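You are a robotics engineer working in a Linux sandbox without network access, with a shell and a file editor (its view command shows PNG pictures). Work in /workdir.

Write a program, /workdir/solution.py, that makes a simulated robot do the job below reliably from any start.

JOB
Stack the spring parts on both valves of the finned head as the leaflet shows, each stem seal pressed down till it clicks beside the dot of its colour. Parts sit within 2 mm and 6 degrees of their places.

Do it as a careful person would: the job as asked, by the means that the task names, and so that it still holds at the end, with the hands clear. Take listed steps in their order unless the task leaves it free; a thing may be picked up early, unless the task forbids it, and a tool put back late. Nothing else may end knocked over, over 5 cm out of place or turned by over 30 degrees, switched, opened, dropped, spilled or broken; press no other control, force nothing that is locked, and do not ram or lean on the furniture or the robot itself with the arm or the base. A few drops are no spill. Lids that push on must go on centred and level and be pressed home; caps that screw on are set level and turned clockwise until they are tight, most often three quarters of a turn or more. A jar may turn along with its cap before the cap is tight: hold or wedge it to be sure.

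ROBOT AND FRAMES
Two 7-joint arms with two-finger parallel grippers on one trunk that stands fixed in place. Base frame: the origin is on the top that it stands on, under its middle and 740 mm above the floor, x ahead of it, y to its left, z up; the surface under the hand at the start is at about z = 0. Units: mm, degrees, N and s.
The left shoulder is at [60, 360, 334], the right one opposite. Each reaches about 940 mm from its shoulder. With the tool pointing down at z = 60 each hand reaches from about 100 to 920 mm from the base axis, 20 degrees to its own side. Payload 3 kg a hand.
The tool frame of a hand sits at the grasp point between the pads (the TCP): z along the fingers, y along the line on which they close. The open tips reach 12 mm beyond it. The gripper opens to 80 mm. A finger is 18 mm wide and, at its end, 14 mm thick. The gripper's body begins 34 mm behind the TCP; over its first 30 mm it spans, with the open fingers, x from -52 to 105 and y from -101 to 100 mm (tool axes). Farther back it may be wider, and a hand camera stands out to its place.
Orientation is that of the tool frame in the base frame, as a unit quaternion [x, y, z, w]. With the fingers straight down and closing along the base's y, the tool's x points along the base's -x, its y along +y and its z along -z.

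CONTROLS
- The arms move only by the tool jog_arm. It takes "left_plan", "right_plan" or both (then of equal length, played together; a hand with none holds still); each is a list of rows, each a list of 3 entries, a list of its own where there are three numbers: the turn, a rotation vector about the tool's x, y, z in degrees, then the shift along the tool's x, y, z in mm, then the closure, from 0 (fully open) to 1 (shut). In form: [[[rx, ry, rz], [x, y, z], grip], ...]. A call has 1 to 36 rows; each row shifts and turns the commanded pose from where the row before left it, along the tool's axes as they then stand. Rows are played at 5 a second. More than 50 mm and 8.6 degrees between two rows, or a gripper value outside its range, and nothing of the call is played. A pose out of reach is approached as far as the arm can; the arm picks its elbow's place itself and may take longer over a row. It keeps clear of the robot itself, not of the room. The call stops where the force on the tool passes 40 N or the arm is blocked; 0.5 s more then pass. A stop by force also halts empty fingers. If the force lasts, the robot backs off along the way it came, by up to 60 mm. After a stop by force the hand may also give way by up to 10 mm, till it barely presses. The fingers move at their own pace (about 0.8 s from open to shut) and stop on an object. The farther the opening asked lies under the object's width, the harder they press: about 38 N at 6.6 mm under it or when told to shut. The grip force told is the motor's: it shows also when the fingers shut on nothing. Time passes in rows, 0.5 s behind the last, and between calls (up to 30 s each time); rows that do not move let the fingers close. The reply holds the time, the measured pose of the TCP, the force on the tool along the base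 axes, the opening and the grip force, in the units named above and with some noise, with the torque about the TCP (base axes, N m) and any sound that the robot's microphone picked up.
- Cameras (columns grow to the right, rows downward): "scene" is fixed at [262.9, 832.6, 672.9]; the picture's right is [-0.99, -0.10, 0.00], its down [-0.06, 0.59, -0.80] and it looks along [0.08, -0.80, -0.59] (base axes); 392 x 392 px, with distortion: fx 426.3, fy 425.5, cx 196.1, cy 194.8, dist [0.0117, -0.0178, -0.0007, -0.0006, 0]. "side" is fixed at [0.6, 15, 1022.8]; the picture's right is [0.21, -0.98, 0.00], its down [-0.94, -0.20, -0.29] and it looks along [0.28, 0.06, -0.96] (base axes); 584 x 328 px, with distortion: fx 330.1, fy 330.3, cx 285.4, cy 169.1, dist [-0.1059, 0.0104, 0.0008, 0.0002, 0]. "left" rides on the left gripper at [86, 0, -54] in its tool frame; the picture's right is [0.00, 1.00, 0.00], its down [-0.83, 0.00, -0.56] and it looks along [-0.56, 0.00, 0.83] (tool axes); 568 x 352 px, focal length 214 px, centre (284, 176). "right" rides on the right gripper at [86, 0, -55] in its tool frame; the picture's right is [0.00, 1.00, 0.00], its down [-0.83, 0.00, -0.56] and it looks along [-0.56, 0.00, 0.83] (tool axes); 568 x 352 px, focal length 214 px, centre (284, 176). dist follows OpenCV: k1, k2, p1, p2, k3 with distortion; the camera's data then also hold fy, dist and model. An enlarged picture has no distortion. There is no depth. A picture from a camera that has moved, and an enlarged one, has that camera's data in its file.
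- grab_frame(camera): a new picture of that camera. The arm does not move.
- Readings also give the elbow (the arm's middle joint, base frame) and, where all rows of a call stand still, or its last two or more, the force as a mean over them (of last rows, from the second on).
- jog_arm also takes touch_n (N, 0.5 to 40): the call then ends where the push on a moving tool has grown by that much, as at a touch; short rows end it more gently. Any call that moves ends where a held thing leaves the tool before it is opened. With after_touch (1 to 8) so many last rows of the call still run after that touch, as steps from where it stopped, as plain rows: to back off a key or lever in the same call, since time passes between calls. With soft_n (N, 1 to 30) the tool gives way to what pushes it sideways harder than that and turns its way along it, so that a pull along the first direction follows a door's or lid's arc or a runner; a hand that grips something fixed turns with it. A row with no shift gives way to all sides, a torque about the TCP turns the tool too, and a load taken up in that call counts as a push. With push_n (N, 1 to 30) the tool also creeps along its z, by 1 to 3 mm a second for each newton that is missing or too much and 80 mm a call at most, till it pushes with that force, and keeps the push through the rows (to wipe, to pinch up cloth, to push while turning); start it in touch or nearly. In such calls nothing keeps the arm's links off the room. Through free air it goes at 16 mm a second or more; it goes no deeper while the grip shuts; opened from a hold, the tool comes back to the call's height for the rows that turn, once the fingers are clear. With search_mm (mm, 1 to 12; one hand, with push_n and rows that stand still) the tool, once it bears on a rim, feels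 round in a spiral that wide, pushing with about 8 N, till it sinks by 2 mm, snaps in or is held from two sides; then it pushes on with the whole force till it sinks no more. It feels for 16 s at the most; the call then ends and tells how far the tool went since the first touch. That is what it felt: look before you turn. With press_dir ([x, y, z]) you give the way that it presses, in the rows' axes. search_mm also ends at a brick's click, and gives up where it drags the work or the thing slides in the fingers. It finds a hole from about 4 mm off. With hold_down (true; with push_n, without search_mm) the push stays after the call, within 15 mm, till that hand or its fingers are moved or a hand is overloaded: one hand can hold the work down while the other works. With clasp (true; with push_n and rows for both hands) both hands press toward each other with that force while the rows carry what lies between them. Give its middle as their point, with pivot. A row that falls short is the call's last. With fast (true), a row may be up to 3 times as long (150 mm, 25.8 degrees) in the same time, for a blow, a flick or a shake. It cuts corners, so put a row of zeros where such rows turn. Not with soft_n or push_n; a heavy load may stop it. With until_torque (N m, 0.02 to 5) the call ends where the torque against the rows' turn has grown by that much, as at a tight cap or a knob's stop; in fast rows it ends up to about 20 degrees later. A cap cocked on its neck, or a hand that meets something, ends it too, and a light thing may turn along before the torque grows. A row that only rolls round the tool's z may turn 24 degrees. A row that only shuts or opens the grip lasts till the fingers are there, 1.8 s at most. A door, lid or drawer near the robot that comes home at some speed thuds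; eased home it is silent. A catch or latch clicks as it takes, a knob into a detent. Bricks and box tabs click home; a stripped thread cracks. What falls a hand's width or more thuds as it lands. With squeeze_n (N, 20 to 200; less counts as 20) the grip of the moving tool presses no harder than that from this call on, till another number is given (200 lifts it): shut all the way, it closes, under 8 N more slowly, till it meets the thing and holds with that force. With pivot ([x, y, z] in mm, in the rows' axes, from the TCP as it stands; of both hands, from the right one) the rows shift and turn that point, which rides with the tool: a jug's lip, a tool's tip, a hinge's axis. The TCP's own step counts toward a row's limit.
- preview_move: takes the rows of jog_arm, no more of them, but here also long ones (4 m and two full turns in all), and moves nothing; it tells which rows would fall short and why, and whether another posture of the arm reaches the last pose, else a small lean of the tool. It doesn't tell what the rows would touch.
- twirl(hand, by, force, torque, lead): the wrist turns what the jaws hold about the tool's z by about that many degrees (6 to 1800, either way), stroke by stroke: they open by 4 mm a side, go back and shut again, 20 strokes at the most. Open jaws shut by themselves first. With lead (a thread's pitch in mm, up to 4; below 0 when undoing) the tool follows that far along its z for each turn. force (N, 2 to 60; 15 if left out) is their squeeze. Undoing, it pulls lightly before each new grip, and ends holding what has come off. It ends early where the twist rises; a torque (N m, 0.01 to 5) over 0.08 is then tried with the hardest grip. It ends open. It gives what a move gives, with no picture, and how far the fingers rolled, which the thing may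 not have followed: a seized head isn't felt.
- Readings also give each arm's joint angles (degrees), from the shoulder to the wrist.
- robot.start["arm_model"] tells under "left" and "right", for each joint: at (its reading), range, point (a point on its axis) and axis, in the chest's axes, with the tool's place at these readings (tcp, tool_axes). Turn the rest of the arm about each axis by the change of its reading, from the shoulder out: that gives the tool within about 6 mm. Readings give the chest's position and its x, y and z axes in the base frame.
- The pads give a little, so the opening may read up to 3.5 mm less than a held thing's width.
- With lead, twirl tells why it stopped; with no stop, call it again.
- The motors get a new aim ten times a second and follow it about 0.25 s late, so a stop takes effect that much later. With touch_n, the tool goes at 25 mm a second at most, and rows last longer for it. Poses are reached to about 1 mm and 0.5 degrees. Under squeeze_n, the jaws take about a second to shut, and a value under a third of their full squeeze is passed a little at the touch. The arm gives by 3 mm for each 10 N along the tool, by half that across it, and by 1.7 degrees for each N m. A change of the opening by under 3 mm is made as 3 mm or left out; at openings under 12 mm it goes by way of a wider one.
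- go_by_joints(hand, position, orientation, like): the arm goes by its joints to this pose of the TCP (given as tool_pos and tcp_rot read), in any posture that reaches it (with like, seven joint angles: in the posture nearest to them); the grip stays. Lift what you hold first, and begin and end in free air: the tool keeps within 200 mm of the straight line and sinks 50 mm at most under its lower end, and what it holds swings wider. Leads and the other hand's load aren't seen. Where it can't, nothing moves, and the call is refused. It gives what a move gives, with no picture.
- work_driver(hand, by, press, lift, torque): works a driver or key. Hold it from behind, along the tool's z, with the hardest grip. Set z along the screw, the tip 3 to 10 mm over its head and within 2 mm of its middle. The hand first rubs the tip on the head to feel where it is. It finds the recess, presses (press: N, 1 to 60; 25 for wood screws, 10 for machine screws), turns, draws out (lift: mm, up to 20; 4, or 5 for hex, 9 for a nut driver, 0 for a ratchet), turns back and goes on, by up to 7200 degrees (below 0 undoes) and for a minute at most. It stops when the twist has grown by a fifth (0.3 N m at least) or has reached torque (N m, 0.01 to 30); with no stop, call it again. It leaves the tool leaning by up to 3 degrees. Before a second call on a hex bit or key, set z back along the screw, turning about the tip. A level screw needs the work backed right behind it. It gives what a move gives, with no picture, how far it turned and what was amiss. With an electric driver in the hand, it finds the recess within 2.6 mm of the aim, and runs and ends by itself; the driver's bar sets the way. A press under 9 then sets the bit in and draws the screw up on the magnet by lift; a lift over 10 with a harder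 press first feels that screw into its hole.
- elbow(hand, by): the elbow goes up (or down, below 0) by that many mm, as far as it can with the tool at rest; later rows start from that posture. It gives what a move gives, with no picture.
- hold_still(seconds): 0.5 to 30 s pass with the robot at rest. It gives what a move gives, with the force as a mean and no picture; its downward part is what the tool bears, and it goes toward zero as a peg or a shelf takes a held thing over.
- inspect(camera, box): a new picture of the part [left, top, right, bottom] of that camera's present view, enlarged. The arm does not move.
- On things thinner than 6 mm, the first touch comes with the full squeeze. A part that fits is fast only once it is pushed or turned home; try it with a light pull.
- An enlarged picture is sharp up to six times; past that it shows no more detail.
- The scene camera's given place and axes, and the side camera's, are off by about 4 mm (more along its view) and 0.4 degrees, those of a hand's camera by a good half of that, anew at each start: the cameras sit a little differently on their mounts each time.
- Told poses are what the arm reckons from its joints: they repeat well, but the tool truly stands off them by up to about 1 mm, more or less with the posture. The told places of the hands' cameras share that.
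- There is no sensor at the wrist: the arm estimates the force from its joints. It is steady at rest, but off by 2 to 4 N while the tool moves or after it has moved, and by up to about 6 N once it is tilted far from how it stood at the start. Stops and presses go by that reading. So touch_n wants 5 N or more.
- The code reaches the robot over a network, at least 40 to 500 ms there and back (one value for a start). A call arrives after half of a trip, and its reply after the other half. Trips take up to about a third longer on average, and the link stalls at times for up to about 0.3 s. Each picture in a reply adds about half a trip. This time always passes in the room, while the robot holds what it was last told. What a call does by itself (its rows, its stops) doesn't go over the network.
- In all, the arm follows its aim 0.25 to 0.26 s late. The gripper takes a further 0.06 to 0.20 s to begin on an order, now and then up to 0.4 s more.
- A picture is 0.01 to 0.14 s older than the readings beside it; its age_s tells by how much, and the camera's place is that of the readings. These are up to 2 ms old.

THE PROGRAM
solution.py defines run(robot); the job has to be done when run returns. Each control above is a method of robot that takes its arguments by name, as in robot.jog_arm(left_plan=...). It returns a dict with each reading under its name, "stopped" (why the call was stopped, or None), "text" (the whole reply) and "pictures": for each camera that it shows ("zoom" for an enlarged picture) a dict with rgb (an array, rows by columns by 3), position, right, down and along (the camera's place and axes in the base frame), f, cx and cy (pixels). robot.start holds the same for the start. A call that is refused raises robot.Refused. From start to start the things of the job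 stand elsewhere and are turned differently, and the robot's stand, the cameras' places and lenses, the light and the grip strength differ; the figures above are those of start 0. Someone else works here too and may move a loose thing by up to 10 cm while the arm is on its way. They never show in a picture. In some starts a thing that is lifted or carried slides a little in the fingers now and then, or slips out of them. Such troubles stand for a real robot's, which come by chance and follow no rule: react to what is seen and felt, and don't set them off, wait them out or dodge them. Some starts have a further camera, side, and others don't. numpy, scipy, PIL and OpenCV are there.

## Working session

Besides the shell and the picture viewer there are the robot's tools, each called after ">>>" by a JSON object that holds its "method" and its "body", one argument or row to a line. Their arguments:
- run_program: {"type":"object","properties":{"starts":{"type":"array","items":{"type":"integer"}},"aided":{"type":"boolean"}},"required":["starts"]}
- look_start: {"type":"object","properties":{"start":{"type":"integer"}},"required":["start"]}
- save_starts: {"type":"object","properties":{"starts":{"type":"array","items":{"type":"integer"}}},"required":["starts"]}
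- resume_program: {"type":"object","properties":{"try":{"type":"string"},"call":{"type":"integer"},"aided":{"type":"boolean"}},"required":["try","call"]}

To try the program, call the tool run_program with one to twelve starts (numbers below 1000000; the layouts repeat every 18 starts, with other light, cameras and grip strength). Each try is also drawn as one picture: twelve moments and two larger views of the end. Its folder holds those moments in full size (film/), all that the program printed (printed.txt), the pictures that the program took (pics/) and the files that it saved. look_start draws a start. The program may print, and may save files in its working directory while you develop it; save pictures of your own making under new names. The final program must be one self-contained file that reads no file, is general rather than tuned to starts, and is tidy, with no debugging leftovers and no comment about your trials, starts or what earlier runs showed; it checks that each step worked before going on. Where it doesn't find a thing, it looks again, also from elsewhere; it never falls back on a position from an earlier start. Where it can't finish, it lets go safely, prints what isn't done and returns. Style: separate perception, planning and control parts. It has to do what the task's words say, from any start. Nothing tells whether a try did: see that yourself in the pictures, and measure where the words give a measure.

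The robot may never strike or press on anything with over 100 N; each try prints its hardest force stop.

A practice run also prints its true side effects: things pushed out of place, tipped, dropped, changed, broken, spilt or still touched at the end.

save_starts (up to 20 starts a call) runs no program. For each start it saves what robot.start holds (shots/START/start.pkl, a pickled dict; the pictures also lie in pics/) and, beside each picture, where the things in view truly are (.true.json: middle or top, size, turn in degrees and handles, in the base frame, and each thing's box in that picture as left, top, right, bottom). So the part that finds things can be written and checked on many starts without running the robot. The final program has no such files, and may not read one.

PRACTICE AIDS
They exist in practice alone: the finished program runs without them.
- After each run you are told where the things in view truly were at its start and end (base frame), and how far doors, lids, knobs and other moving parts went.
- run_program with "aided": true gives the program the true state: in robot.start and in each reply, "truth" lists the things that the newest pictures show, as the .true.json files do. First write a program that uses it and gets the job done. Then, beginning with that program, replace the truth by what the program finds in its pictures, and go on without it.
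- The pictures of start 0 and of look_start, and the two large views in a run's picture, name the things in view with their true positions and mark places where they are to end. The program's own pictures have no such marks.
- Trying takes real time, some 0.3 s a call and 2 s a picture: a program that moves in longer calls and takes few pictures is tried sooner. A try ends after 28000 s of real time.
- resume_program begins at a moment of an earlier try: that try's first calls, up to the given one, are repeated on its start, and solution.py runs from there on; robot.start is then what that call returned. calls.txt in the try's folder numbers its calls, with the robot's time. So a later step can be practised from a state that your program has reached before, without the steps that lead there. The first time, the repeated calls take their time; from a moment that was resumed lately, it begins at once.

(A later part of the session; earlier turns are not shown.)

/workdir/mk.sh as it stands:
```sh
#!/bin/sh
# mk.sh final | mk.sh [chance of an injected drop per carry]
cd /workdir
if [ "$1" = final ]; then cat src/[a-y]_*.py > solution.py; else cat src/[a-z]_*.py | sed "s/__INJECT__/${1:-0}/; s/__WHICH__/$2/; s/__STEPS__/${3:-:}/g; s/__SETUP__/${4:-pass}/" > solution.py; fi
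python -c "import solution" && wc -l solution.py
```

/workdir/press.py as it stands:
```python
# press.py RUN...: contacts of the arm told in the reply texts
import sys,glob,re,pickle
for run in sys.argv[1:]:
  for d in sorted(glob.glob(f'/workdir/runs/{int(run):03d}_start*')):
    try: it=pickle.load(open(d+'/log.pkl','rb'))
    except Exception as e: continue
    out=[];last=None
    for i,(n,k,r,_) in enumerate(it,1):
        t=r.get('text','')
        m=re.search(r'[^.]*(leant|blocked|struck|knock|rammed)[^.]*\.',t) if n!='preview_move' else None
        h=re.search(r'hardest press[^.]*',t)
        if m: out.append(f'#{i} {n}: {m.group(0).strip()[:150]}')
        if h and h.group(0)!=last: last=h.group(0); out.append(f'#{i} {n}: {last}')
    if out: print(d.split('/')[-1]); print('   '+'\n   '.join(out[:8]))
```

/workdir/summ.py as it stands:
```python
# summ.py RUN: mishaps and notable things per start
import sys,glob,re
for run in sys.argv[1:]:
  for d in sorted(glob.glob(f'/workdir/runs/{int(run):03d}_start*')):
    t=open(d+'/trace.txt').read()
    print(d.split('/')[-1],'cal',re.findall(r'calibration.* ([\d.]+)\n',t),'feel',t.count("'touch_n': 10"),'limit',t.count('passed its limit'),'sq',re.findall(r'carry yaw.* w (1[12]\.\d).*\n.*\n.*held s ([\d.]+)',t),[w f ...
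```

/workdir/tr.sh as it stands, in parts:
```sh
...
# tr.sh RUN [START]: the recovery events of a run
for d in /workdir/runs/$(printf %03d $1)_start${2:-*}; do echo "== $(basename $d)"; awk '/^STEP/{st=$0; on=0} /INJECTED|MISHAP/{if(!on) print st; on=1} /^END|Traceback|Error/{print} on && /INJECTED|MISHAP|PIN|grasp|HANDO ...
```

>>> {"method": "run_program", "body": {
  "starts": [248,249,250,251,252,253,254,255,256,257,258,259]
}}

```text
start 248: the program ran to its end; ended at 531 s after 424 calls; force stops 0; side effects: none; picture: runs/066_start248/film.png
truly, at the start (base frame, mm): finned head middle [185.0, 61.0, 54.0], turned 74.0 degrees; spring seat middle [227.0, 206.0, 16.0], turned -91.0 degrees; inner spring middle [231.0, -202.0, 23.0], turned -59.0 degrees; outer spring middle [267.0, -262.0, 25.0], turned -59.0 degrees; spring retainer middle [230.0, 316.0, 16.0], turned -91.0 degrees; spring seat middle [283.0, 205.0, 16.0], turned -91.0 degrees; inner spring middle [280.0, -174.0, 23.0], turned -59.0 degrees; outer spring middle [315.0, -234.0, 25.0], turned -59.0 degrees; spring retainer middle [286.0, 315.0, 16.0], turned -91.0 degrees; spring leaflet middle [515.0, 98.0, 133.0], turned -87.0 degrees; seal tray middle [257.0, 261.0, 9.0], turned -91.0 degrees
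truly, at the end (base frame, mm): finned head middle [185.0, 61.0, 54.0], turned 74.0 degrees; spring seat middle [193.0, 89.0, 61.0], turned 164.0 degrees; inner spring middle [178.0, 33.0, 81.0], turned -30.0 degrees; outer spring middle [177.0, 33.0, 81.0], turned -15.0 degrees; spring retainer middle [193.0, 89.0, 99.0], turned -89.0 degrees; spring seat middle [177.0, 33.0, 61.0], turned -61.0 degrees; inner spring middle [193.0, 89.0, 81.0], turned -60.0 degrees; outer spring middle [193.0, 88.0, 81.0], turned -29.0 degrees; spring retainer middle [178.0, 33.0, 99.0], turned -91.0 degrees; green stem seal middle [177.0, 33.0, 71.0], turned -90.0 degrees; red stem seal middle [193.0, 89.0, 71.0], turned -90.0 degrees; spring leaflet middle [515.0, 98.0, 133.0], turned -87.0 degrees; spring tray middle [273.0, -218.0, 8.0], turned -59.0 degrees; seal tray middle [257.0, 260.0, 9.0], turned -91.0 degrees

start 249: the program ran to its end; ended at 507 s after 418 calls; force stops 0; side effects: none; picture: runs/066_start249/film.png
truly, at the start (base frame, mm): finned head middle [330.0, -39.0, 54.0], turned -175.0 degrees; spring seat middle [283.0, 98.0, 16.0], turned -81.0 degrees; inner spring middle [284.0, -268.0, 23.0], turned -78.0 degrees; outer spring middle [299.0, -336.0, 25.0], turned -78.0 degrees; spring retainer middle [267.0, 207.0, 16.0], turned -81.0 degrees; spring seat middle [339.0, 106.0, 16.0], turned -81.0 degrees; inner spring middle [338.0, -256.0, 23.0], turned -78.0 degrees; outer spring middle [353.0, -324.0, 25.0], turned -78.0 degrees; spring retainer middle [322.0, 215.0, 16.0], turned -81.0 degrees; green stem seal middle [275.0, 152.0, 11.0], turned -81.0 degrees; red stem seal middle [330.0, 161.0, 11.0], turned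 -81.0 degrees; spring leaflet middle [539.0, -66.0, 133.0], turned -93.0 degrees
truly, at the end (base frame, mm): finned head middle [330.0, -39.0, 54.0], turned -175.0 degrees; spring seat middle [301.0, -42.0, 61.0], turned -80.0 degrees; inner spring middle [359.0, -36.0, 81.0], turned -107.0 degrees; outer spring middle [359.0, -36.0, 81.0], turned -107.0 degrees; spring retainer middle [301.0, -42.0, 99.0], turned -81.0 degrees; spring seat middle [359.0, -36.0, 61.0], turned -80.0 degrees; inner spring middle [301.0, -42.0, 81.0], turned -48.0 degrees; outer spring middle [301.0, -42.0, 81.0], turned -77.0 degrees; spring retainer middle [359.0, -36.0, 99.0], turned -81.0 degrees; green stem seal middle [359.0, -36.0, 71.0], turned -81.0 degrees; red stem seal middle [301.0, -42.0, 71.0], turned -81.0 degrees; spring leaflet middle [539.0, -66.0, 133.0], turned -93.0 degrees; seal tray middle [302.0, 155.0, 9.0], turned -82.0 degrees

start 250: the program ran to its end; ended at 608 s after 502 calls; force stops 0; side effects: none; picture: runs/066_start250/film.png
truly, at the start (base frame, mm): finned head middle [335.0, -38.0, 54.0], turned -170.0 degrees; spring seat middle [278.0, 148.0, 16.0], turned -80.0 degrees; inner spring middle [275.0, -236.0, 23.0], turned -69.0 degrees; outer spring middle [300.0, -301.0, 25.0], turned -69.0 degrees; spring retainer middle [258.0, 256.0, 16.0], turned -80.0 degrees; spring seat middle [333.0, 158.0, 16.0], turned -80.0 degrees; inner spring middle [327.0, -215.0, 23.0], turned -69.0 degrees; outer spring middle [352.0, -280.0, 25.0], turned -69.0 degrees; spring retainer middle [313.0, 266.0, 16.0], turned -80.0 degrees; green stem seal middle [268.0, 202.0, 11.0], turned -80.0 degrees; red stem seal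 middle [323.0, 212.0, 11.0], turned -80.0 degrees; spring leaflet middle [572.0, 51.0, 133.0], turned -89.0 degrees; spring tray middle [313.0, -258.0, 8.0], turned -69.0 degrees; seal tray middle [296.0, 207.0, 9.0], turned -80.0 degrees
truly, at the end (base frame, mm): finned head middle [335.0, -38.0, 54.0], turned -170.0 degrees; spring seat middle [306.0, -43.0, 61.0], turned -78.0 degrees; inner spring middle [364.0, -33.0, 81.0], turned -38.0 degrees; outer spring middle [363.0, -33.0, 81.0], turned -38.0 degrees; spring retainer middle [306.0, -43.0, 99.0], turned -79.0 degrees; spring seat middle [363.0, -33.0, 61.0], turned -79.0 degrees; inner spring middle [306.0, -43.0, 81.0], turned -38.0 degrees; outer spring middle [306.0, -43.0, 81.0], turned -8.0 degrees; spring retainer middle [363.0, -33.0, 99.0], turned -79.0 degrees; green stem seal middle [363.0, -33.0, 71.0], turned -106.0 degrees; red stem seal middle [306.0, -43.0, 71.0], turned -80.0 degrees; spring leaflet middle [572.0, 51.0, 133.0], turned -89.0 degrees; seal tray middle [296.0, 208.0, 9.0], turned -80.0 degrees; spring tray middle [313.0, -258.0, 8.0], turned -69.0 degrees
Looking again: the green stem seal slipped out of the fingers

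start 251: the program ran to its end; ended at 537 s after 429 calls; force stops 0; side effects: none; picture: runs/066_start251/film.png
truly, at the start (base frame, mm): finned head middle [263.0, -110.0, 54.0], turned 152.0 degrees; spring seat middle [222.0, 55.0, 16.0], turned -90.0 degrees; inner spring middle [238.0, -325.0, 23.0], turned -68.0 degrees; outer spring middle [264.0, -390.0, 25.0], turned -68.0 degrees; spring retainer middle [222.0, 165.0, 16.0], turned -90.0 degrees; spring seat middle [278.0, 55.0, 16.0], turned -90.0 degrees; inner spring middle [290.0, -304.0, 23.0], turned -68.0 degrees; outer spring middle [316.0, -369.0, 25.0], turned -68.0 degrees; spring retainer middle [278.0, 165.0, 16.0], turned -90.0 degrees; green stem seal middle [222.0, 110.0, 11.0], turned -90.0 degrees; red stem seal middle [278.0, 110.0, 11.0], turned -90.0 degrees; spring leaflet middle [495.0, -97.0, 133.0], turned -87.0 degrees; spring tray middle [277.0, -347.0, 8.0], turned -68.0 degrees
truly, at the end (base frame, mm): finned head middle [263.0, -111.0, 54.0], turned 152.0 degrees; spring seat middle [289.0, -124.0, 61.0], turned -120.0 degrees; inner spring middle [289.0, -124.0, 81.0], turned -38.0 degrees; outer spring middle [289.0, -124.0, 81.0], turned -24.0 degrees; spring retainer middle [289.0, -124.0, 99.0], turned -90.0 degrees; spring seat middle [237.0, -97.0, 61.0], turned -105.0 degrees; inner spring middle [238.0, -97.0, 81.0], turned -68.0 degrees; outer spring middle [237.0, -98.0, 81.0], turned -99.0 degrees; spring retainer middle [237.0, -97.0, 99.0], turned -90.0 degrees; green stem seal middle [289.0, -124.0, 71.0], turned -104.0 degrees; red stem seal middle [238.0, -97.0, 71.0], turned -103.0 degrees; spring leaflet middle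 [495.0, -97.0, 133.0], turned -87.0 degrees; seal tray middle [250.0, 110.0, 9.0], turned -90.0 degrees

start 252: the program ran to its end; ended at 653 s after 426 calls; force stops 0; side effects: none; picture: runs/066_start252/film.png
truly, at the start (base frame, mm): finned head middle [193.0, 26.0, 54.0], turned 162.0 degrees; spring seat middle [222.0, 205.0, 16.0], turned -90.0 degrees; inner spring middle [229.0, -141.0, 23.0], turned -98.0 degrees; outer spring middle [220.0, -210.0, 25.0], turned -98.0 degrees; spring retainer middle [222.0, 315.0, 16.0], turned -90.0 degrees; spring seat middle [278.0, 205.0, 16.0], turned -90.0 degrees; inner spring middle [285.0, -149.0, 23.0], turned -98.0 degrees; outer spring middle [275.0, -218.0, 25.0], turned -98.0 degrees; spring retainer middle [278.0, 315.0, 16.0], turned -90.0 degrees; green stem seal middle [222.0, 260.0, 11.0], turned -90.0 degrees; red stem seal middle [278.0, 260.0, 11.0], turned -90.0 degrees; spring leaflet middle [516.0, 94.0, 133.0], turned -73.0 degrees
truly, at the end (base frame, mm): finned head middle [192.0, 26.0, 54.0], turned 162.0 degrees; spring seat middle [165.0, 34.0, 61.0], turned -105.0 degrees; inner spring middle [165.0, 34.0, 81.0], turned -67.0 degrees; outer spring middle [165.0, 34.0, 81.0], turned -37.0 degrees; spring retainer middle [165.0, 34.0, 99.0], turned -62.0 degrees; spring seat middle [220.0, 16.0, 61.0], turned -105.0 degrees; inner spring middle [220.0, 16.0, 81.0], turned -127.0 degrees; outer spring middle [220.0, 16.0, 81.0], turned -142.0 degrees; spring retainer middle [220.0, 16.0, 99.0], turned -90.0 degrees; green stem seal middle [220.0, 17.0, 71.0], turned -74.0 degrees; red stem seal middle [165.0, 34.0, 71.0], turned -76.0 degrees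; spring leaflet middle [516.0, 94.0, 133.0], turned -73.0 degrees; spring tray middle [252.0, -179.0, 8.0], turned -98.0 degrees; seal tray middle [250.0, 260.0, 9.0], turned -90.0 degrees

start 253: the program ran to its end; ended at 502 s after 410 calls; force stops 0; side effects: none; picture: runs/066_start253/film.png
truly, at the start (base frame, mm): finned head middle [283.0, -3.0, 54.0], turned 54.0 degrees; spring seat middle [272.0, 155.0, 16.0], turned -90.0 degrees; inner spring middle [259.0, -225.0, 23.0], turned -93.0 degrees; outer spring middle [255.0, -295.0, 25.0], turned -93.0 degrees; spring retainer middle [272.0, 265.0, 16.0], turned -90.0 degrees; spring seat middle [328.0, 155.0, 16.0], turned -90.0 degrees; inner spring middle [315.0, -228.0, 23.0], turned -93.0 degrees; outer spring middle [311.0, -298.0, 25.0], turned -93.0 degrees; spring retainer middle [328.0, 265.0, 16.0], turned -90.0 degrees; green stem seal middle [272.0, 210.0, 11.0], turned -90.0 degrees; red stem seal middle [328.0, 210.0, 11.0], turned -90.0 degrees; spring leaflet middle [556.0, -33.0, 133.0], turned -75.0 degrees; spring tray middle [285.0, -262.0, 8.0], turned -93.0 degrees; seal tray middle [300.0, 210.0, 9.0], turned -90.0 degrees
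truly, at the end (base frame, mm): finned head middle [283.0, -3.0, 54.0], turned 54.0 degrees; spring seat middle [300.0, 20.0, 61.0], turned -30.0 degrees; inner spring middle [300.0, 21.0, 81.0], turned -93.0 degrees; outer spring middle [300.0, 21.0, 81.0], turned -63.0 degrees; spring retainer middle [299.0, 21.0, 99.0], turned -90.0 degrees; spring seat middle [265.0, -26.0, 61.0], turned -15.0 degrees; inner spring middle [266.0, -26.0, 81.0], turned -63.0 degrees; outer spring middle [265.0, -26.0, 81.0], turned -63.0 degrees; spring retainer middle [266.0, -27.0, 99.0], turned -90.0 degrees; green stem seal middle [266.0, -27.0, 71.0], turned -91.0 degrees; red stem seal middle [300.0, 21.0, 71.0], turned -92.0 degrees; spring leaflet middle [556.0, -33.0, 133.0], turned -75.0 degrees; seal tray middle [300.0, 210.0, 9.0], turned -90.0 degrees; spring tray middle [285.0, -262.0, 8.0], turned -93.0 degrees

start 254: the program ran to its end; ended at 525 s after 404 calls; force stops 0; side effects: none; picture: runs/066_start254/film.png
truly, at the start (base frame, mm): finned head middle [314.0, 0.0, 54.0], turned -151.0 degrees; spring seat middle [272.0, 155.0, 16.0], turned -90.0 degrees; inner spring middle [270.0, -237.0, 23.0], turned -80.0 degrees; outer spring middle [282.0, -306.0, 25.0], turned -80.0 degrees; spring retainer middle [272.0, 265.0, 16.0], turned -90.0 degrees; spring seat middle [328.0, 155.0, 16.0], turned -90.0 degrees; inner spring middle [325.0, -227.0, 23.0], turned -80.0 degrees; outer spring middle [337.0, -296.0, 25.0], turned -80.0 degrees; spring retainer middle [328.0, 265.0, 16.0], turned -90.0 degrees; green stem seal middle [272.0, 210.0, 11.0], turned -90.0 degrees; red stem seal middle [328.0, 210.0, 11.0],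 turned -90.0 degrees; spring leaflet middle [548.0, -49.0, 133.0], turned -88.0 degrees
truly, at the end (base frame, mm): finned head middle [314.0, 0.0, 54.0], turned -151.0 degrees; spring seat middle [339.0, 14.0, 61.0], turned -75.0 degrees; inner spring middle [340.0, 14.0, 81.0], turned -47.0 degrees; outer spring middle [339.0, 14.0, 81.0], turned -124.0 degrees; spring retainer middle [339.0, 14.0, 99.0], turned -90.0 degrees; spring seat middle [288.0, -13.0, 61.0], turned -76.0 degrees; inner spring middle [288.0, -13.0, 81.0], turned -96.0 degrees; outer spring middle [288.0, -13.0, 81.0], turned -79.0 degrees; spring retainer middle [288.0, -13.0, 99.0], turned -90.0 degrees; green stem seal middle [339.0, 14.0, 71.0], turned -76.0 degrees; red stem seal middle [288.0, -13.0, 71.0], turned -75.0 degrees; spring leaflet middle [548.0, -49.0, 133.0], turned -88.0 degrees; seal tray middle [300.0, 210.0, 9.0], turned -90.0 degrees; spring tray middle [304.0, -266.0, 8.0], turned -80.0 degrees

start 255: the program ran to its end; ended at 617 s after 414 calls; force stops 0; side effects: none; picture: runs/066_start255/film.png
truly, at the start (base frame, mm): finned head middle [321.0, -95.0, 54.0], turned -22.0 degrees; spring seat middle [276.0, 55.0, 16.0], turned -87.0 degrees; inner spring middle [270.0, -305.0, 23.0], turned -76.0 degrees; outer spring middle [287.0, -373.0, 25.0], turned -76.0 degrees; spring retainer middle [271.0, 165.0, 16.0], turned -87.0 degrees; spring seat middle [332.0, 58.0, 16.0], turned -87.0 degrees; inner spring middle [325.0, -291.0, 23.0], turned -76.0 degrees; outer spring middle [342.0, -359.0, 25.0], turned -76.0 degrees; spring retainer middle [327.0, 167.0, 16.0], turned -87.0 degrees; green stem seal middle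 [273.0, 110.0, 11.0], turned -87.0 degrees; red stem seal middle [329.0, 112.0, 11.0], turned -87.0 degrees; spring leaflet middle [561.0, -68.0, 133.0], turned -80.0 degrees; seal tray middle [301.0, 111.0, 9.0], turned -87.0 degrees
truly, at the end (base frame, mm): finned head middle [322.0, -95.0, 54.0], turned -22.0 degrees; spring seat middle [294.0, -83.0, 61.0], turned -43.0 degrees; inner spring middle [294.0, -83.0, 81.0], turned -73.0 degrees; outer spring middle [294.0, -83.0, 81.0], turned -75.0 degrees; spring retainer middle [294.0, -83.0, 99.0], turned -89.0 degrees; spring seat middle [348.0, -105.0, 61.0], turned -165.0 degrees; inner spring middle [348.0, -105.0, 81.0], turned -76.0 degrees; outer spring middle [348.0, -105.0, 81.0], turned -76.0 degrees; spring retainer middle [348.0, -105.0, 99.0], turned -75.0 degrees; green stem seal middle [295.0, -84.0, 71.0], turned -102.0 degrees; red stem seal middle [348.0, -106.0, 71.0], turned -87.0 degrees; seal tray middle [301.0, 111.0, 9.0], turned -87.0 degrees; spring leaflet middle [561.0, -68.0, 133.0], turned -80.0 degrees

start 256: the program ran to its end; ended at 513 s after 417 calls; force stops 0; side effects: none; picture: runs/066_start256/film.png
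truly, at the start (base frame, mm): finned head middle [261.0, -10.0, 54.0], turned -10.0 degrees; spring seat middle [272.0, 155.0, 16.0], turned -90.0 degrees; inner spring middle [284.0, -232.0, 23.0], turned -79.0 degrees; outer spring middle [297.0, -301.0, 25.0], turned -79.0 degrees; spring retainer middle [272.0, 265.0, 16.0], turned -90.0 degrees; spring seat middle [328.0, 155.0, 16.0], turned -90.0 degrees; inner spring middle [339.0, -222.0, 23.0], turned -79.0 degrees; outer spring middle [352.0, -290.0, 25.0], turned -79.0 degrees; spring retainer middle [328.0, 265.0, 16.0], turned -90.0 degrees; green stem seal middle [272.0, 210.0, 11.0], turned -90.0 degrees; red stem seal middle [328.0, 210.0, 11.0], turned -90.0 degrees; spring leaflet middle [574.0, 79.0, 133.0], turned -87.0 degrees; seal tray middle [300.0, 210.0, 9.0], turned -90.0 degrees
truly, at the end (base frame, mm): finned head middle [261.0, -10.0, 54.0], turned -11.0 degrees; spring seat middle [290.0, -15.0, 61.0], turned -105.0 degrees; inner spring middle [289.0, -15.0, 81.0], turned -77.0 degrees; outer spring middle [290.0, -15.0, 81.0], turned -78.0 degrees; spring retainer middle [290.0, -15.0, 99.0], turned -74.0 degrees; spring seat middle [232.0, -4.0, 61.0], turned -135.0 degrees; inner spring middle [233.0, -4.0, 81.0], turned -75.0 degrees; outer spring middle [232.0, -4.0, 81.0], turned -77.0 degrees; spring retainer middle [232.0, -4.0, 99.0], turned -90.0 degrees; green stem seal middle [233.0, -4.0, 71.0], turned -88.0 degrees; red stem seal middle [290.0, -15.0, 71.0], turned -89.0 degrees; spring leaflet middle [574.0, 79.0, 133.0], turned -87.0 degrees; seal tray middle [299.0, 210.0, 9.0], turned -90.0 degrees; spring tray middle [317.0, -260.0, 8.0], turned -79.0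 degrees

start 257: the program ran to its end; ended at 718 s after 423 calls; force stops 0; side effects: none; picture: runs/066_start257/film.png
truly, at the start (base frame, mm): finned head middle [310.0, 2.0, 54.0], turned 107.0 degrees; spring seat middle [272.0, 155.0, 16.0], turned -90.0 degrees; inner spring middle [247.0, -188.0, 23.0], turned -87.0 degrees; outer spring middle [251.0, -258.0, 25.0], turned -87.0 degrees; spring retainer middle [272.0, 265.0, 16.0], turned -90.0 degrees; spring seat middle [328.0, 155.0, 16.0], turned -90.0 degrees; inner spring middle [303.0, -185.0, 23.0], turned -87.0 degrees; outer spring middle [307.0, -255.0, 25.0], turned -87.0 degrees; spring retainer middle [328.0, 265.0, 16.0], turned -90.0 degrees; green stem seal middle [272.0, 210.0, 11.0], turned -90.0 degrees; red stem seal middle [328.0, 210.0, 11.0], turned -90.0 degrees; spring leaflet middle [565.0, -86.0, 133.0], turned -92.0 degrees; seal tray middle [300.0, 210.0, 9.0], turned -90.0 degrees; spring tray middle [277.0, -222.0, 8.0], turned -87.0 degrees
truly, at the end (base frame, mm): finned head middle [311.0, 2.0, 54.0], turned 107.0 degrees; spring seat middle [319.0, -26.0, 61.0], turned -75.0 degrees; inner spring middle [319.0, -25.0, 81.0], turned -58.0 degrees; outer spring middle [319.0, -25.0, 81.0], turned -44.0 degrees; spring retainer middle [319.0, -25.0, 99.0], turned -90.0 degrees; spring seat middle [302.0, 30.0, 61.0], turned -105.0 degrees; inner spring middle [302.0, 30.0, 81.0], turned -89.0 degrees; outer spring middle [302.0, 30.0, 81.0], turned -118.0 degrees; spring retainer middle [302.0, 30.0, 99.0], turned -90.0 degrees; green stem seal middle [319.0, -26.0, 71.0], turned -90.0 degrees; red stem seal middle [302.0, 30.0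, 71.0], turned -90.0 degrees; spring leaflet middle [565.0, -86.0, 133.0], turned -92.0 degrees; seal tray middle [300.0, 210.0, 9.0], turned -90.0 degrees; spring tray middle [277.0, -221.0, 8.0], turned -87.0 degrees

start 258: the program ran to its end; ended at 558 s after 445 calls; force stops 0; side effects: none; picture: runs/066_start258/film.png
truly, at the start (base frame, mm): finned head middle [309.0, -42.0, 54.0], turned 90.0 degrees; spring seat middle [222.0, 105.0, 16.0], turned -90.0 degrees; inner spring middle [229.0, -308.0, 23.0], turned -55.0 degrees; outer spring middle [270.0, -365.0, 25.0], turned -55.0 degrees; spring retainer middle [222.0, 215.0, 16.0], turned -90.0 degrees; spring seat middle [278.0, 105.0, 16.0], turned -90.0 degrees; inner spring middle [275.0, -275.0, 23.0], turned -55.0 degrees; outer spring middle [315.0, -333.0, 25.0], turned -55.0 degrees; spring retainer middle [278.0, 215.0, 16.0], turned -90.0 degrees; green stem seal middle [222.0, 160.0, 11.0], turned -90.0 degrees; red stem seal middle [278.0, 160.0, 11.0], turned -90.0 degrees; spring leaflet middle [536.0, -36.0, 133.0], turned -100.0 degrees; spring tray middle [272.0, -320.0, 8.0], turned -55.0 degrees; seal tray middle [250.0, 160.0, 9.0], turned -90.0 degrees
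truly, at the end (base frame, mm): finned head middle [308.0, -42.0, 54.0], turned 90.0 degrees; spring seat middle [308.0, -71.0, 61.0], turned -150.0 degrees; inner spring middle [308.0, -71.0, 81.0], turned -56.0 degrees; outer spring middle [308.0, -71.0, 81.0], turned -10.0 degrees; spring retainer middle [308.0, -71.0, 99.0], turned -87.0 degrees; spring seat middle [308.0, -13.0, 61.0], turned -134.0 degrees; inner spring middle [308.0, -13.0, 81.0], turned -55.0 degrees; outer spring middle [308.0, -13.0, 81.0], turned -38.0 degrees; spring retainer middle [308.0, -13.0, 99.0], turned -91.0 degrees; green stem seal middle [308.0, -71.0, 71.0], turned -90.0 degrees; red stem seal middle [308.0, -13.0, 71.0], turned -90.0 degrees; spring leaflet middle [536.0, -36.0, 133.0], turned -100.0 degrees; seal tray middle [250.0, 160.0, 9.0], turned -90.0 degrees
Looking again: the outer spring slipped out of the fingers

start 259: the program ran to its end; ended at 488 s after 412 calls; force stops 0; side effects: none; picture: runs/066_start259/film.png
truly, at the start (base frame, mm): finned head middle [282.0, -105.0, 54.0], turned 3.0 degrees; spring seat middle [272.0, 55.0, 16.0], turned -90.0 degrees; inner spring middle [260.0, -274.0, 23.0], turned -94.0 degrees; outer spring middle [255.0, -344.0, 25.0], turned -94.0 degrees; spring retainer middle [272.0, 165.0, 16.0], turned -90.0 degrees; spring seat middle [328.0, 55.0, 16.0], turned -90.0 degrees; inner spring middle [316.0, -278.0, 23.0], turned -94.0 degrees; outer spring middle [311.0, -348.0, 25.0], turned -94.0 degrees; spring retainer middle [328.0, 165.0, 16.0], turned -90.0 degrees; green stem seal middle [272.0, 110.0, 11.0], turned -90.0 degrees; red stem seal middle [328.0, 110.0, 11.0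], turned -90.0 degrees; spring leaflet middle [521.0, -174.0, 133.0], turned -83.0 degrees; seal tray middle [300.0, 110.0, 9.0], turned -90.0 degrees; spring tray middle [286.0, -311.0, 8.0], turned -94.0 degrees
truly, at the end (base frame, mm): finned head middle [282.0, -104.0, 54.0], turned 3.0 degrees; spring seat middle [311.0, -103.0, 61.0], turned -180.0 degrees; inner spring middle [311.0, -103.0, 81.0], turned -94.0 degrees; outer spring middle [311.0, -103.0, 81.0], turned -94.0 degrees; spring retainer middle [311.0, -103.0, 99.0], turned -103.0 degrees; spring seat middle [253.0, -106.0, 61.0], turned -105.0 degrees; inner spring middle [253.0, -105.0, 81.0], turned -94.0 degrees; outer spring middle [253.0, -105.0, 81.0], turned -94.0 degrees; spring retainer middle [253.0, -106.0, 99.0], turned -91.0 degrees; green stem seal middle [253.0, -106.0, 71.0], turned -90.0 degrees; red stem seal middle [311.0, -103.0, 71.0], turned -89.0 degrees; seal tray middle [298.0, 109.0, 9.0], turned -91.0 degrees; spring leaflet middle [521.0, -174.0, 133.0], turned -83.0 degrees
```

```bash
cd /workdir && python summ.py 66; python press.py 66; for s in 065_start236 065_start237 065_start238 065_start246; do echo $s; grep -B6 -A3 "'touch_n': 10" runs/$s/trace.txt | sed 's/the force on the tool changed by as much.*/TOUCH/' | cut -c1-125 | grep -v 'head OK'; done
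```

```text
066_start248 cal ['0.14', '0.14'] feel 0 limit 0 sq [('12.9', '0.69')] ['UNWIND'] []
066_start249 cal ['0.08', '0.13'] feel 0 limit 0 sq [] [] []
066_start250 cal ['0.11', '0.20'] feel 4 limit 0 sq [] [] ['#192']
066_start251 cal ['0.06', '0.12'] feel 0 limit 0 sq [] ['UNWIND'] []
066_start252 cal ['0.05', '0.08'] feel 0 limit 0 sq [('12.6', '0.66'), ('12.9', '0.65')] ['UNWIND'] []
066_start253 cal ['0.11', '0.23'] feel 1 limit 0 sq [] [] []
066_start254 cal ['0.08', '0.09'] feel 0 limit 0 sq [] [] []
066_start255 cal ['0.08', '0.08'] feel 0 limit 0 sq [] [] []
066_start256 cal ['0.14', '0.13'] feel 6 limit 0 sq [] [] []
066_start257 cal ['0.07', '0.10'] feel 0 limit 0 sq [] [] []
066_start258 cal ['0.08', '0.09'] feel 0 limit 0 sq [] [] ['#301']
066_start259 cal ['0.16', '0.19'] feel 0 limit 0 sq [('12.9', '0.64')] [] []
065_start236
    shut #154 14.0 31.5
 carry yaw -15 w 14.0 inhand [-0.17  0.    7.79]
    #160 held s 0.74 [0.22 0.39 7.79] tilt [ 0.29 -0.3 ] kept [0.22 0.39 7.79]
    #164 right {'touch_n': 14} [289.2, -13.1, 114.7] F [0.6, -0.1, 0.7] w 14.0 31.2  TOUCH
    #165 right {'touch_n': 14} [289.2, -13.1, 114.6] F [-1.2, -0.7, 2.5] w 14.0 30.9  TOUCH
    #167 right {'touch_n': 10} [288.7, -13.7, 113.7] F [-0.4, -0.3, 1.0] w 14.0 31.1  TOUCH
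    #169 right {'touch_n': 10} [289.5, -13.1, 114.8] F [-1.4, -1.4, 0.9] w 14.0 30.9  TOUCH
    #171 right {'touch_n': 10} [288.2, -12.9, 113.9] F [-0.2, -0.2, 1.9] w 14.0 31.0  TOUCH
    #173 right {'touch_n': 10} [287.8, -13.3, 109.0] F [1.1, 0.1, 1.4] w 14.0 30.9  
    #174 right {'touch_n': 14} [287.9, -13.7, 81.5] F [0.4, -1.1, 1.7] w 14.0 31.0  TOUCH
    #175 right {} [288.1, -13.6, 81.3] F [-0.3, -2.1, 6.6] w 14.0 30.8  
    #176 right {} [288.1, -13.5, 81.3] F [0.9, -4.8, 12.3] w 14.0 30.8  
065_start237
    shut #131 29.2 29.8
 carry yaw 120 w 29.2 inhand [ 0.06 -0.    7.83]
    #137 held s 0.77 [ 0.42 -0.24  8.31] tilt [-0.1   0.27] kept [ 0.42 -0.24  8.31]
    #141 right {'touch_n': 14} [295.1, -83.3, 80.3] F [1.8, 1.3, 0.5] w 29.2 30.2  TOUCH
    #142 right {'touch_n': 14} [295.1, -83.3, 79.8] F [1.8, 0.8, -0.1] w 29.1 29.6  TOUCH
    #144 right {'touch_n': 10} [295.2, -83.6, 79.8] F [0.9, -0.1, 1.3] w 29.1 29.2  TOUCH
    #146 right {'touch_n': 10} [295.4, -83.2, 79.9] F [1.0, 0.7, 0.5] w 29.1 30.2  TOUCH
    #148 right {'touch_n': 10} [294.5, -83.2, 80.0] F [0.7, -0.4, 1.5] w 29.1 30.5  TOUCH
    #150 right {'touch_n': 10} [294.3, -82.7, 80.3] F [1.8, -0.3, 2.0] w 29.1 30.1  TOUCH
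    #152 right {'touch_n': 10} [294.1, -84.1, 74.5] F [3.7, -0.1, 1.5] w 29.1 29.7  
    #153 right {'touch_n': 14} [294.0, -84.1, 74.5] F [4.2, 0.2, -0.3] w 29.1 29.9  
   #158 fit spring seat OK s 0.79 t 0.25 [294.69 -83.92  60.43] lean 0.3 px 6.6
--
    shut #234 14.3 30.4
 carry yaw 60 w 14.3 inhand [-0.41  0.    7.58]
    #240 held s 0.72 [-0.28 -0.25  8.42] tilt [-0.05 -0.26] kept [-0.28 -0.25  8.42]
    #244 right {'touch_n': 14} [294.5, -84.0, 113.5] F [0.1, 1.4, 0.5] w 14.3 30.7  TOUCH
    #245 right {'touch_n': 14} [294.5, -84.1, 113.0] F [0.8, 1.1, 0.2] w 14.3 29.9  TOUCH
    #247 right {'touch_n': 10} [295.2, -83.8, 113.8] F [0.0, -0.2, -0.2] w 14.3 29.8  TOUCH
    #249 right {'touch_n': 10} [294.6, -83.2, 113.8] F [1.5, -0.9, 0.6] w 14.3 29.9  TOUCH
    #251 right {'touch_n': 10} [294.8, -83.0, 113.7] F [1.1, -0.6, 0.8] w 14.3 29.7  TOUCH
    #253 right {'touch_n': 10} [293.8, -83.6, 113.4] F [2.8, -0.4, 1.0] w 14.3 30.1  TOUCH
    #255 right {'touch_n': 10} [293.9, -84.4, 108.9] F [5.1, 1.2, 3.3] w 14.3 29.7  
    #256 right {'touch_n': 14} [294.0, -84.4, 80.9] F [4.1, 0.4, 4.4] w 14.3 30.2  
    #257 right {} [294.0, -84.3, 80.8] F [1.7, -2.1, 11.6] w 14.3 29.6  
    #258 right {} [294.0, -84.2, 80.7] F [0.3, -3.8, 17.6] w 14.3 30.0  
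065_start238
    shut #154 14.2 24.8
 carry yaw 75 w 14.2 inhand [1.08 0.   7.63]
    #160 held s 0.70 [1.13 0.04 6.57] tilt [0.88 0.29] kept [1.13 0.04 6.57]
    #164 right {'touch_n': 14} [290.9, -13.8, 112.3] F [0.5, 0.5, 1.9] w 14.2 24.2  TOUCH
    #165 right {'touch_n': 14} [291.1, -13.5, 111.5] F [0.3, 1.0, 2.0] w 14.2 24.6  TOUCH
    #167 right {'touch_n': 10} [291.0, -13.7, 111.2] F [0.7, 0.7, 1.1] w 14.2 24.2  TOUCH
    #169 right {'touch_n': 10} [291.7, -12.7, 112.2] F [0.0, -0.6, 0.8] w 14.2 24.8  TOUCH
    #171 right {'touch_n': 10} [290.1, -12.9, 111.6] F [0.1, -2.2, 1.4] w 14.2 24.6  TOUCH
    #173 right {'touch_n': 10} [290.4, -13.1, 111.4] F [0.7, -0.7, 0.6] w 14.2 24.8  TOUCH
    #175 right {'touch_n': 10} [290.2, -13.9, 105.5] F [-0.4, -0.5, 1.3] w 14.2 24.5  
    #176 right {'touch_n': 14} [290.1, -13.8, 79.0] F [1.9, 0.3, 6.8] w 14.2 24.9  
    #177 right {} [290.1, -13.7, 78.8] F [0.3, -1.7, 13.5] w 14.2 24.9  
    #178 right {} [290.2, -13.6, 78.7] F [-0.2, -2.7, 17.1] w 14.2 24.5  
--
    shut #200 14.2 24.0
 carry yaw 75 w 14.2 inhand [-0.21  0.   10.13]
    #206 held s 0.67 [ 0.21 -0.24  8.76] tilt [ 0.2  -0.35] kept [ 0.21 -0.24  8.76]
    #210 right {'touch_n': 14} [233.6, -3.9, 113.7] F [-0.1, 0.5, 2.2] w 14.2 24.4  TOUCH
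    #211 right {'touch_n': 14} [233.5, -3.6, 113.2] F [0.5, 0.8, 0.5] w 14.2 24.5  TOUCH
    #213 right {'touch_n': 10} [234.1, -3.0, 113.6] F [0.3, 0.6, 0.3] w 14.2 24.8  TOUCH
    #215 right {'touch_n': 10} [233.4, -3.9, 112.6] F [0.6, 1.1, 0.9] w 14.2 25.1  TOUCH
    #217 right {'touch_n': 10} [232.9, -3.2, 113.2] F [1.6, 1.1, 1.0] w 14.2 24.9  TOUCH
    #219 right {'touch_n': 10} [232.9, -3.6, 112.8] F [1.1, 0.0, 1.9] w 14.2 24.2  TOUCH
    #221 right {'touch_n': 10} [232.6, -4.2, 108.6] F [3.4, 0.5, 3.5] w 14.2 24.9  
    #222 right {'touch_n': 14} [233.0, -4.1, 81.9] F [3.0, 1.7, 8.6] w 14.2 25.3  
    #223 right {} [232.8, -3.8, 80.6] F [1.7, -0.4, 13.0] w 14.2 24.9  
    #224 right {} [232.8, -3.8, 80.2] F [0.6, -2.1, 18.7] w 14.2 24.0  
065_start246
    shut #159 13.9 33.2
 carry yaw 75 w 13.9 inhand [ 0.21 -0.    7.83]
    #165 held s 0.73 [0.57 0.03 7.3 ] tilt [ 0.08 -0.4 ] kept [0.57 0.03 7.3 ]
    #169 right {'touch_n': 14} [278.1, -105.9, 112.5] F [0.2, -2.6, -0.9] w 13.9 33.1  TOUCH
    #170 right {'touch_n': 14} [278.2, -106.1, 112.3] F [-0.5, -2.0, -2.2] w 13.9 32.9  TOUCH
    #172 right {'touch_n': 10} [279.5, -106.1, 113.2] F [-1.3, -1.8, -1.1] w 13.9 33.5  TOUCH
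    #174 right {'touch_n': 10} [279.5, -104.6, 113.7] F [-1.4, -2.4, -2.2] w 13.9 33.5  TOUCH
    #176 right {'touch_n': 10} [278.3, -106.0, 112.3] F [0.1, -2.1, -1.1] w 13.9 33.5  TOUCH
    #178 right {'touch_n': 10} [278.0, -105.6, 113.0] F [-0.7, -1.4, -2.0] w 13.9 33.3  TOUCH
    #180 right {'touch_n': 10} [278.1, -106.8, 106.0] F [-1.3, 0.3, -1.4] w 13.9 33.2  
    #181 right {'touch_n': 14} [278.1, -106.4, 79.9] F [1.0, 0.5, -0.2] w 13.9 33.4  TOUCH
    #182 right {} [278.3, -106.1, 79.8] F [-0.2, -0.8, 6.2] w 13.9 33.7  
    #183 right {} [278.4, -106.1, 79.7] F [-1.1, -2.6, 14.3] w 13.9 33.1  
```

```bash
cd /workdir && rm -rf src_v8 && cp -r src src_v8 && ./mk.sh 0.2
```

```text
2140 solution.py
```

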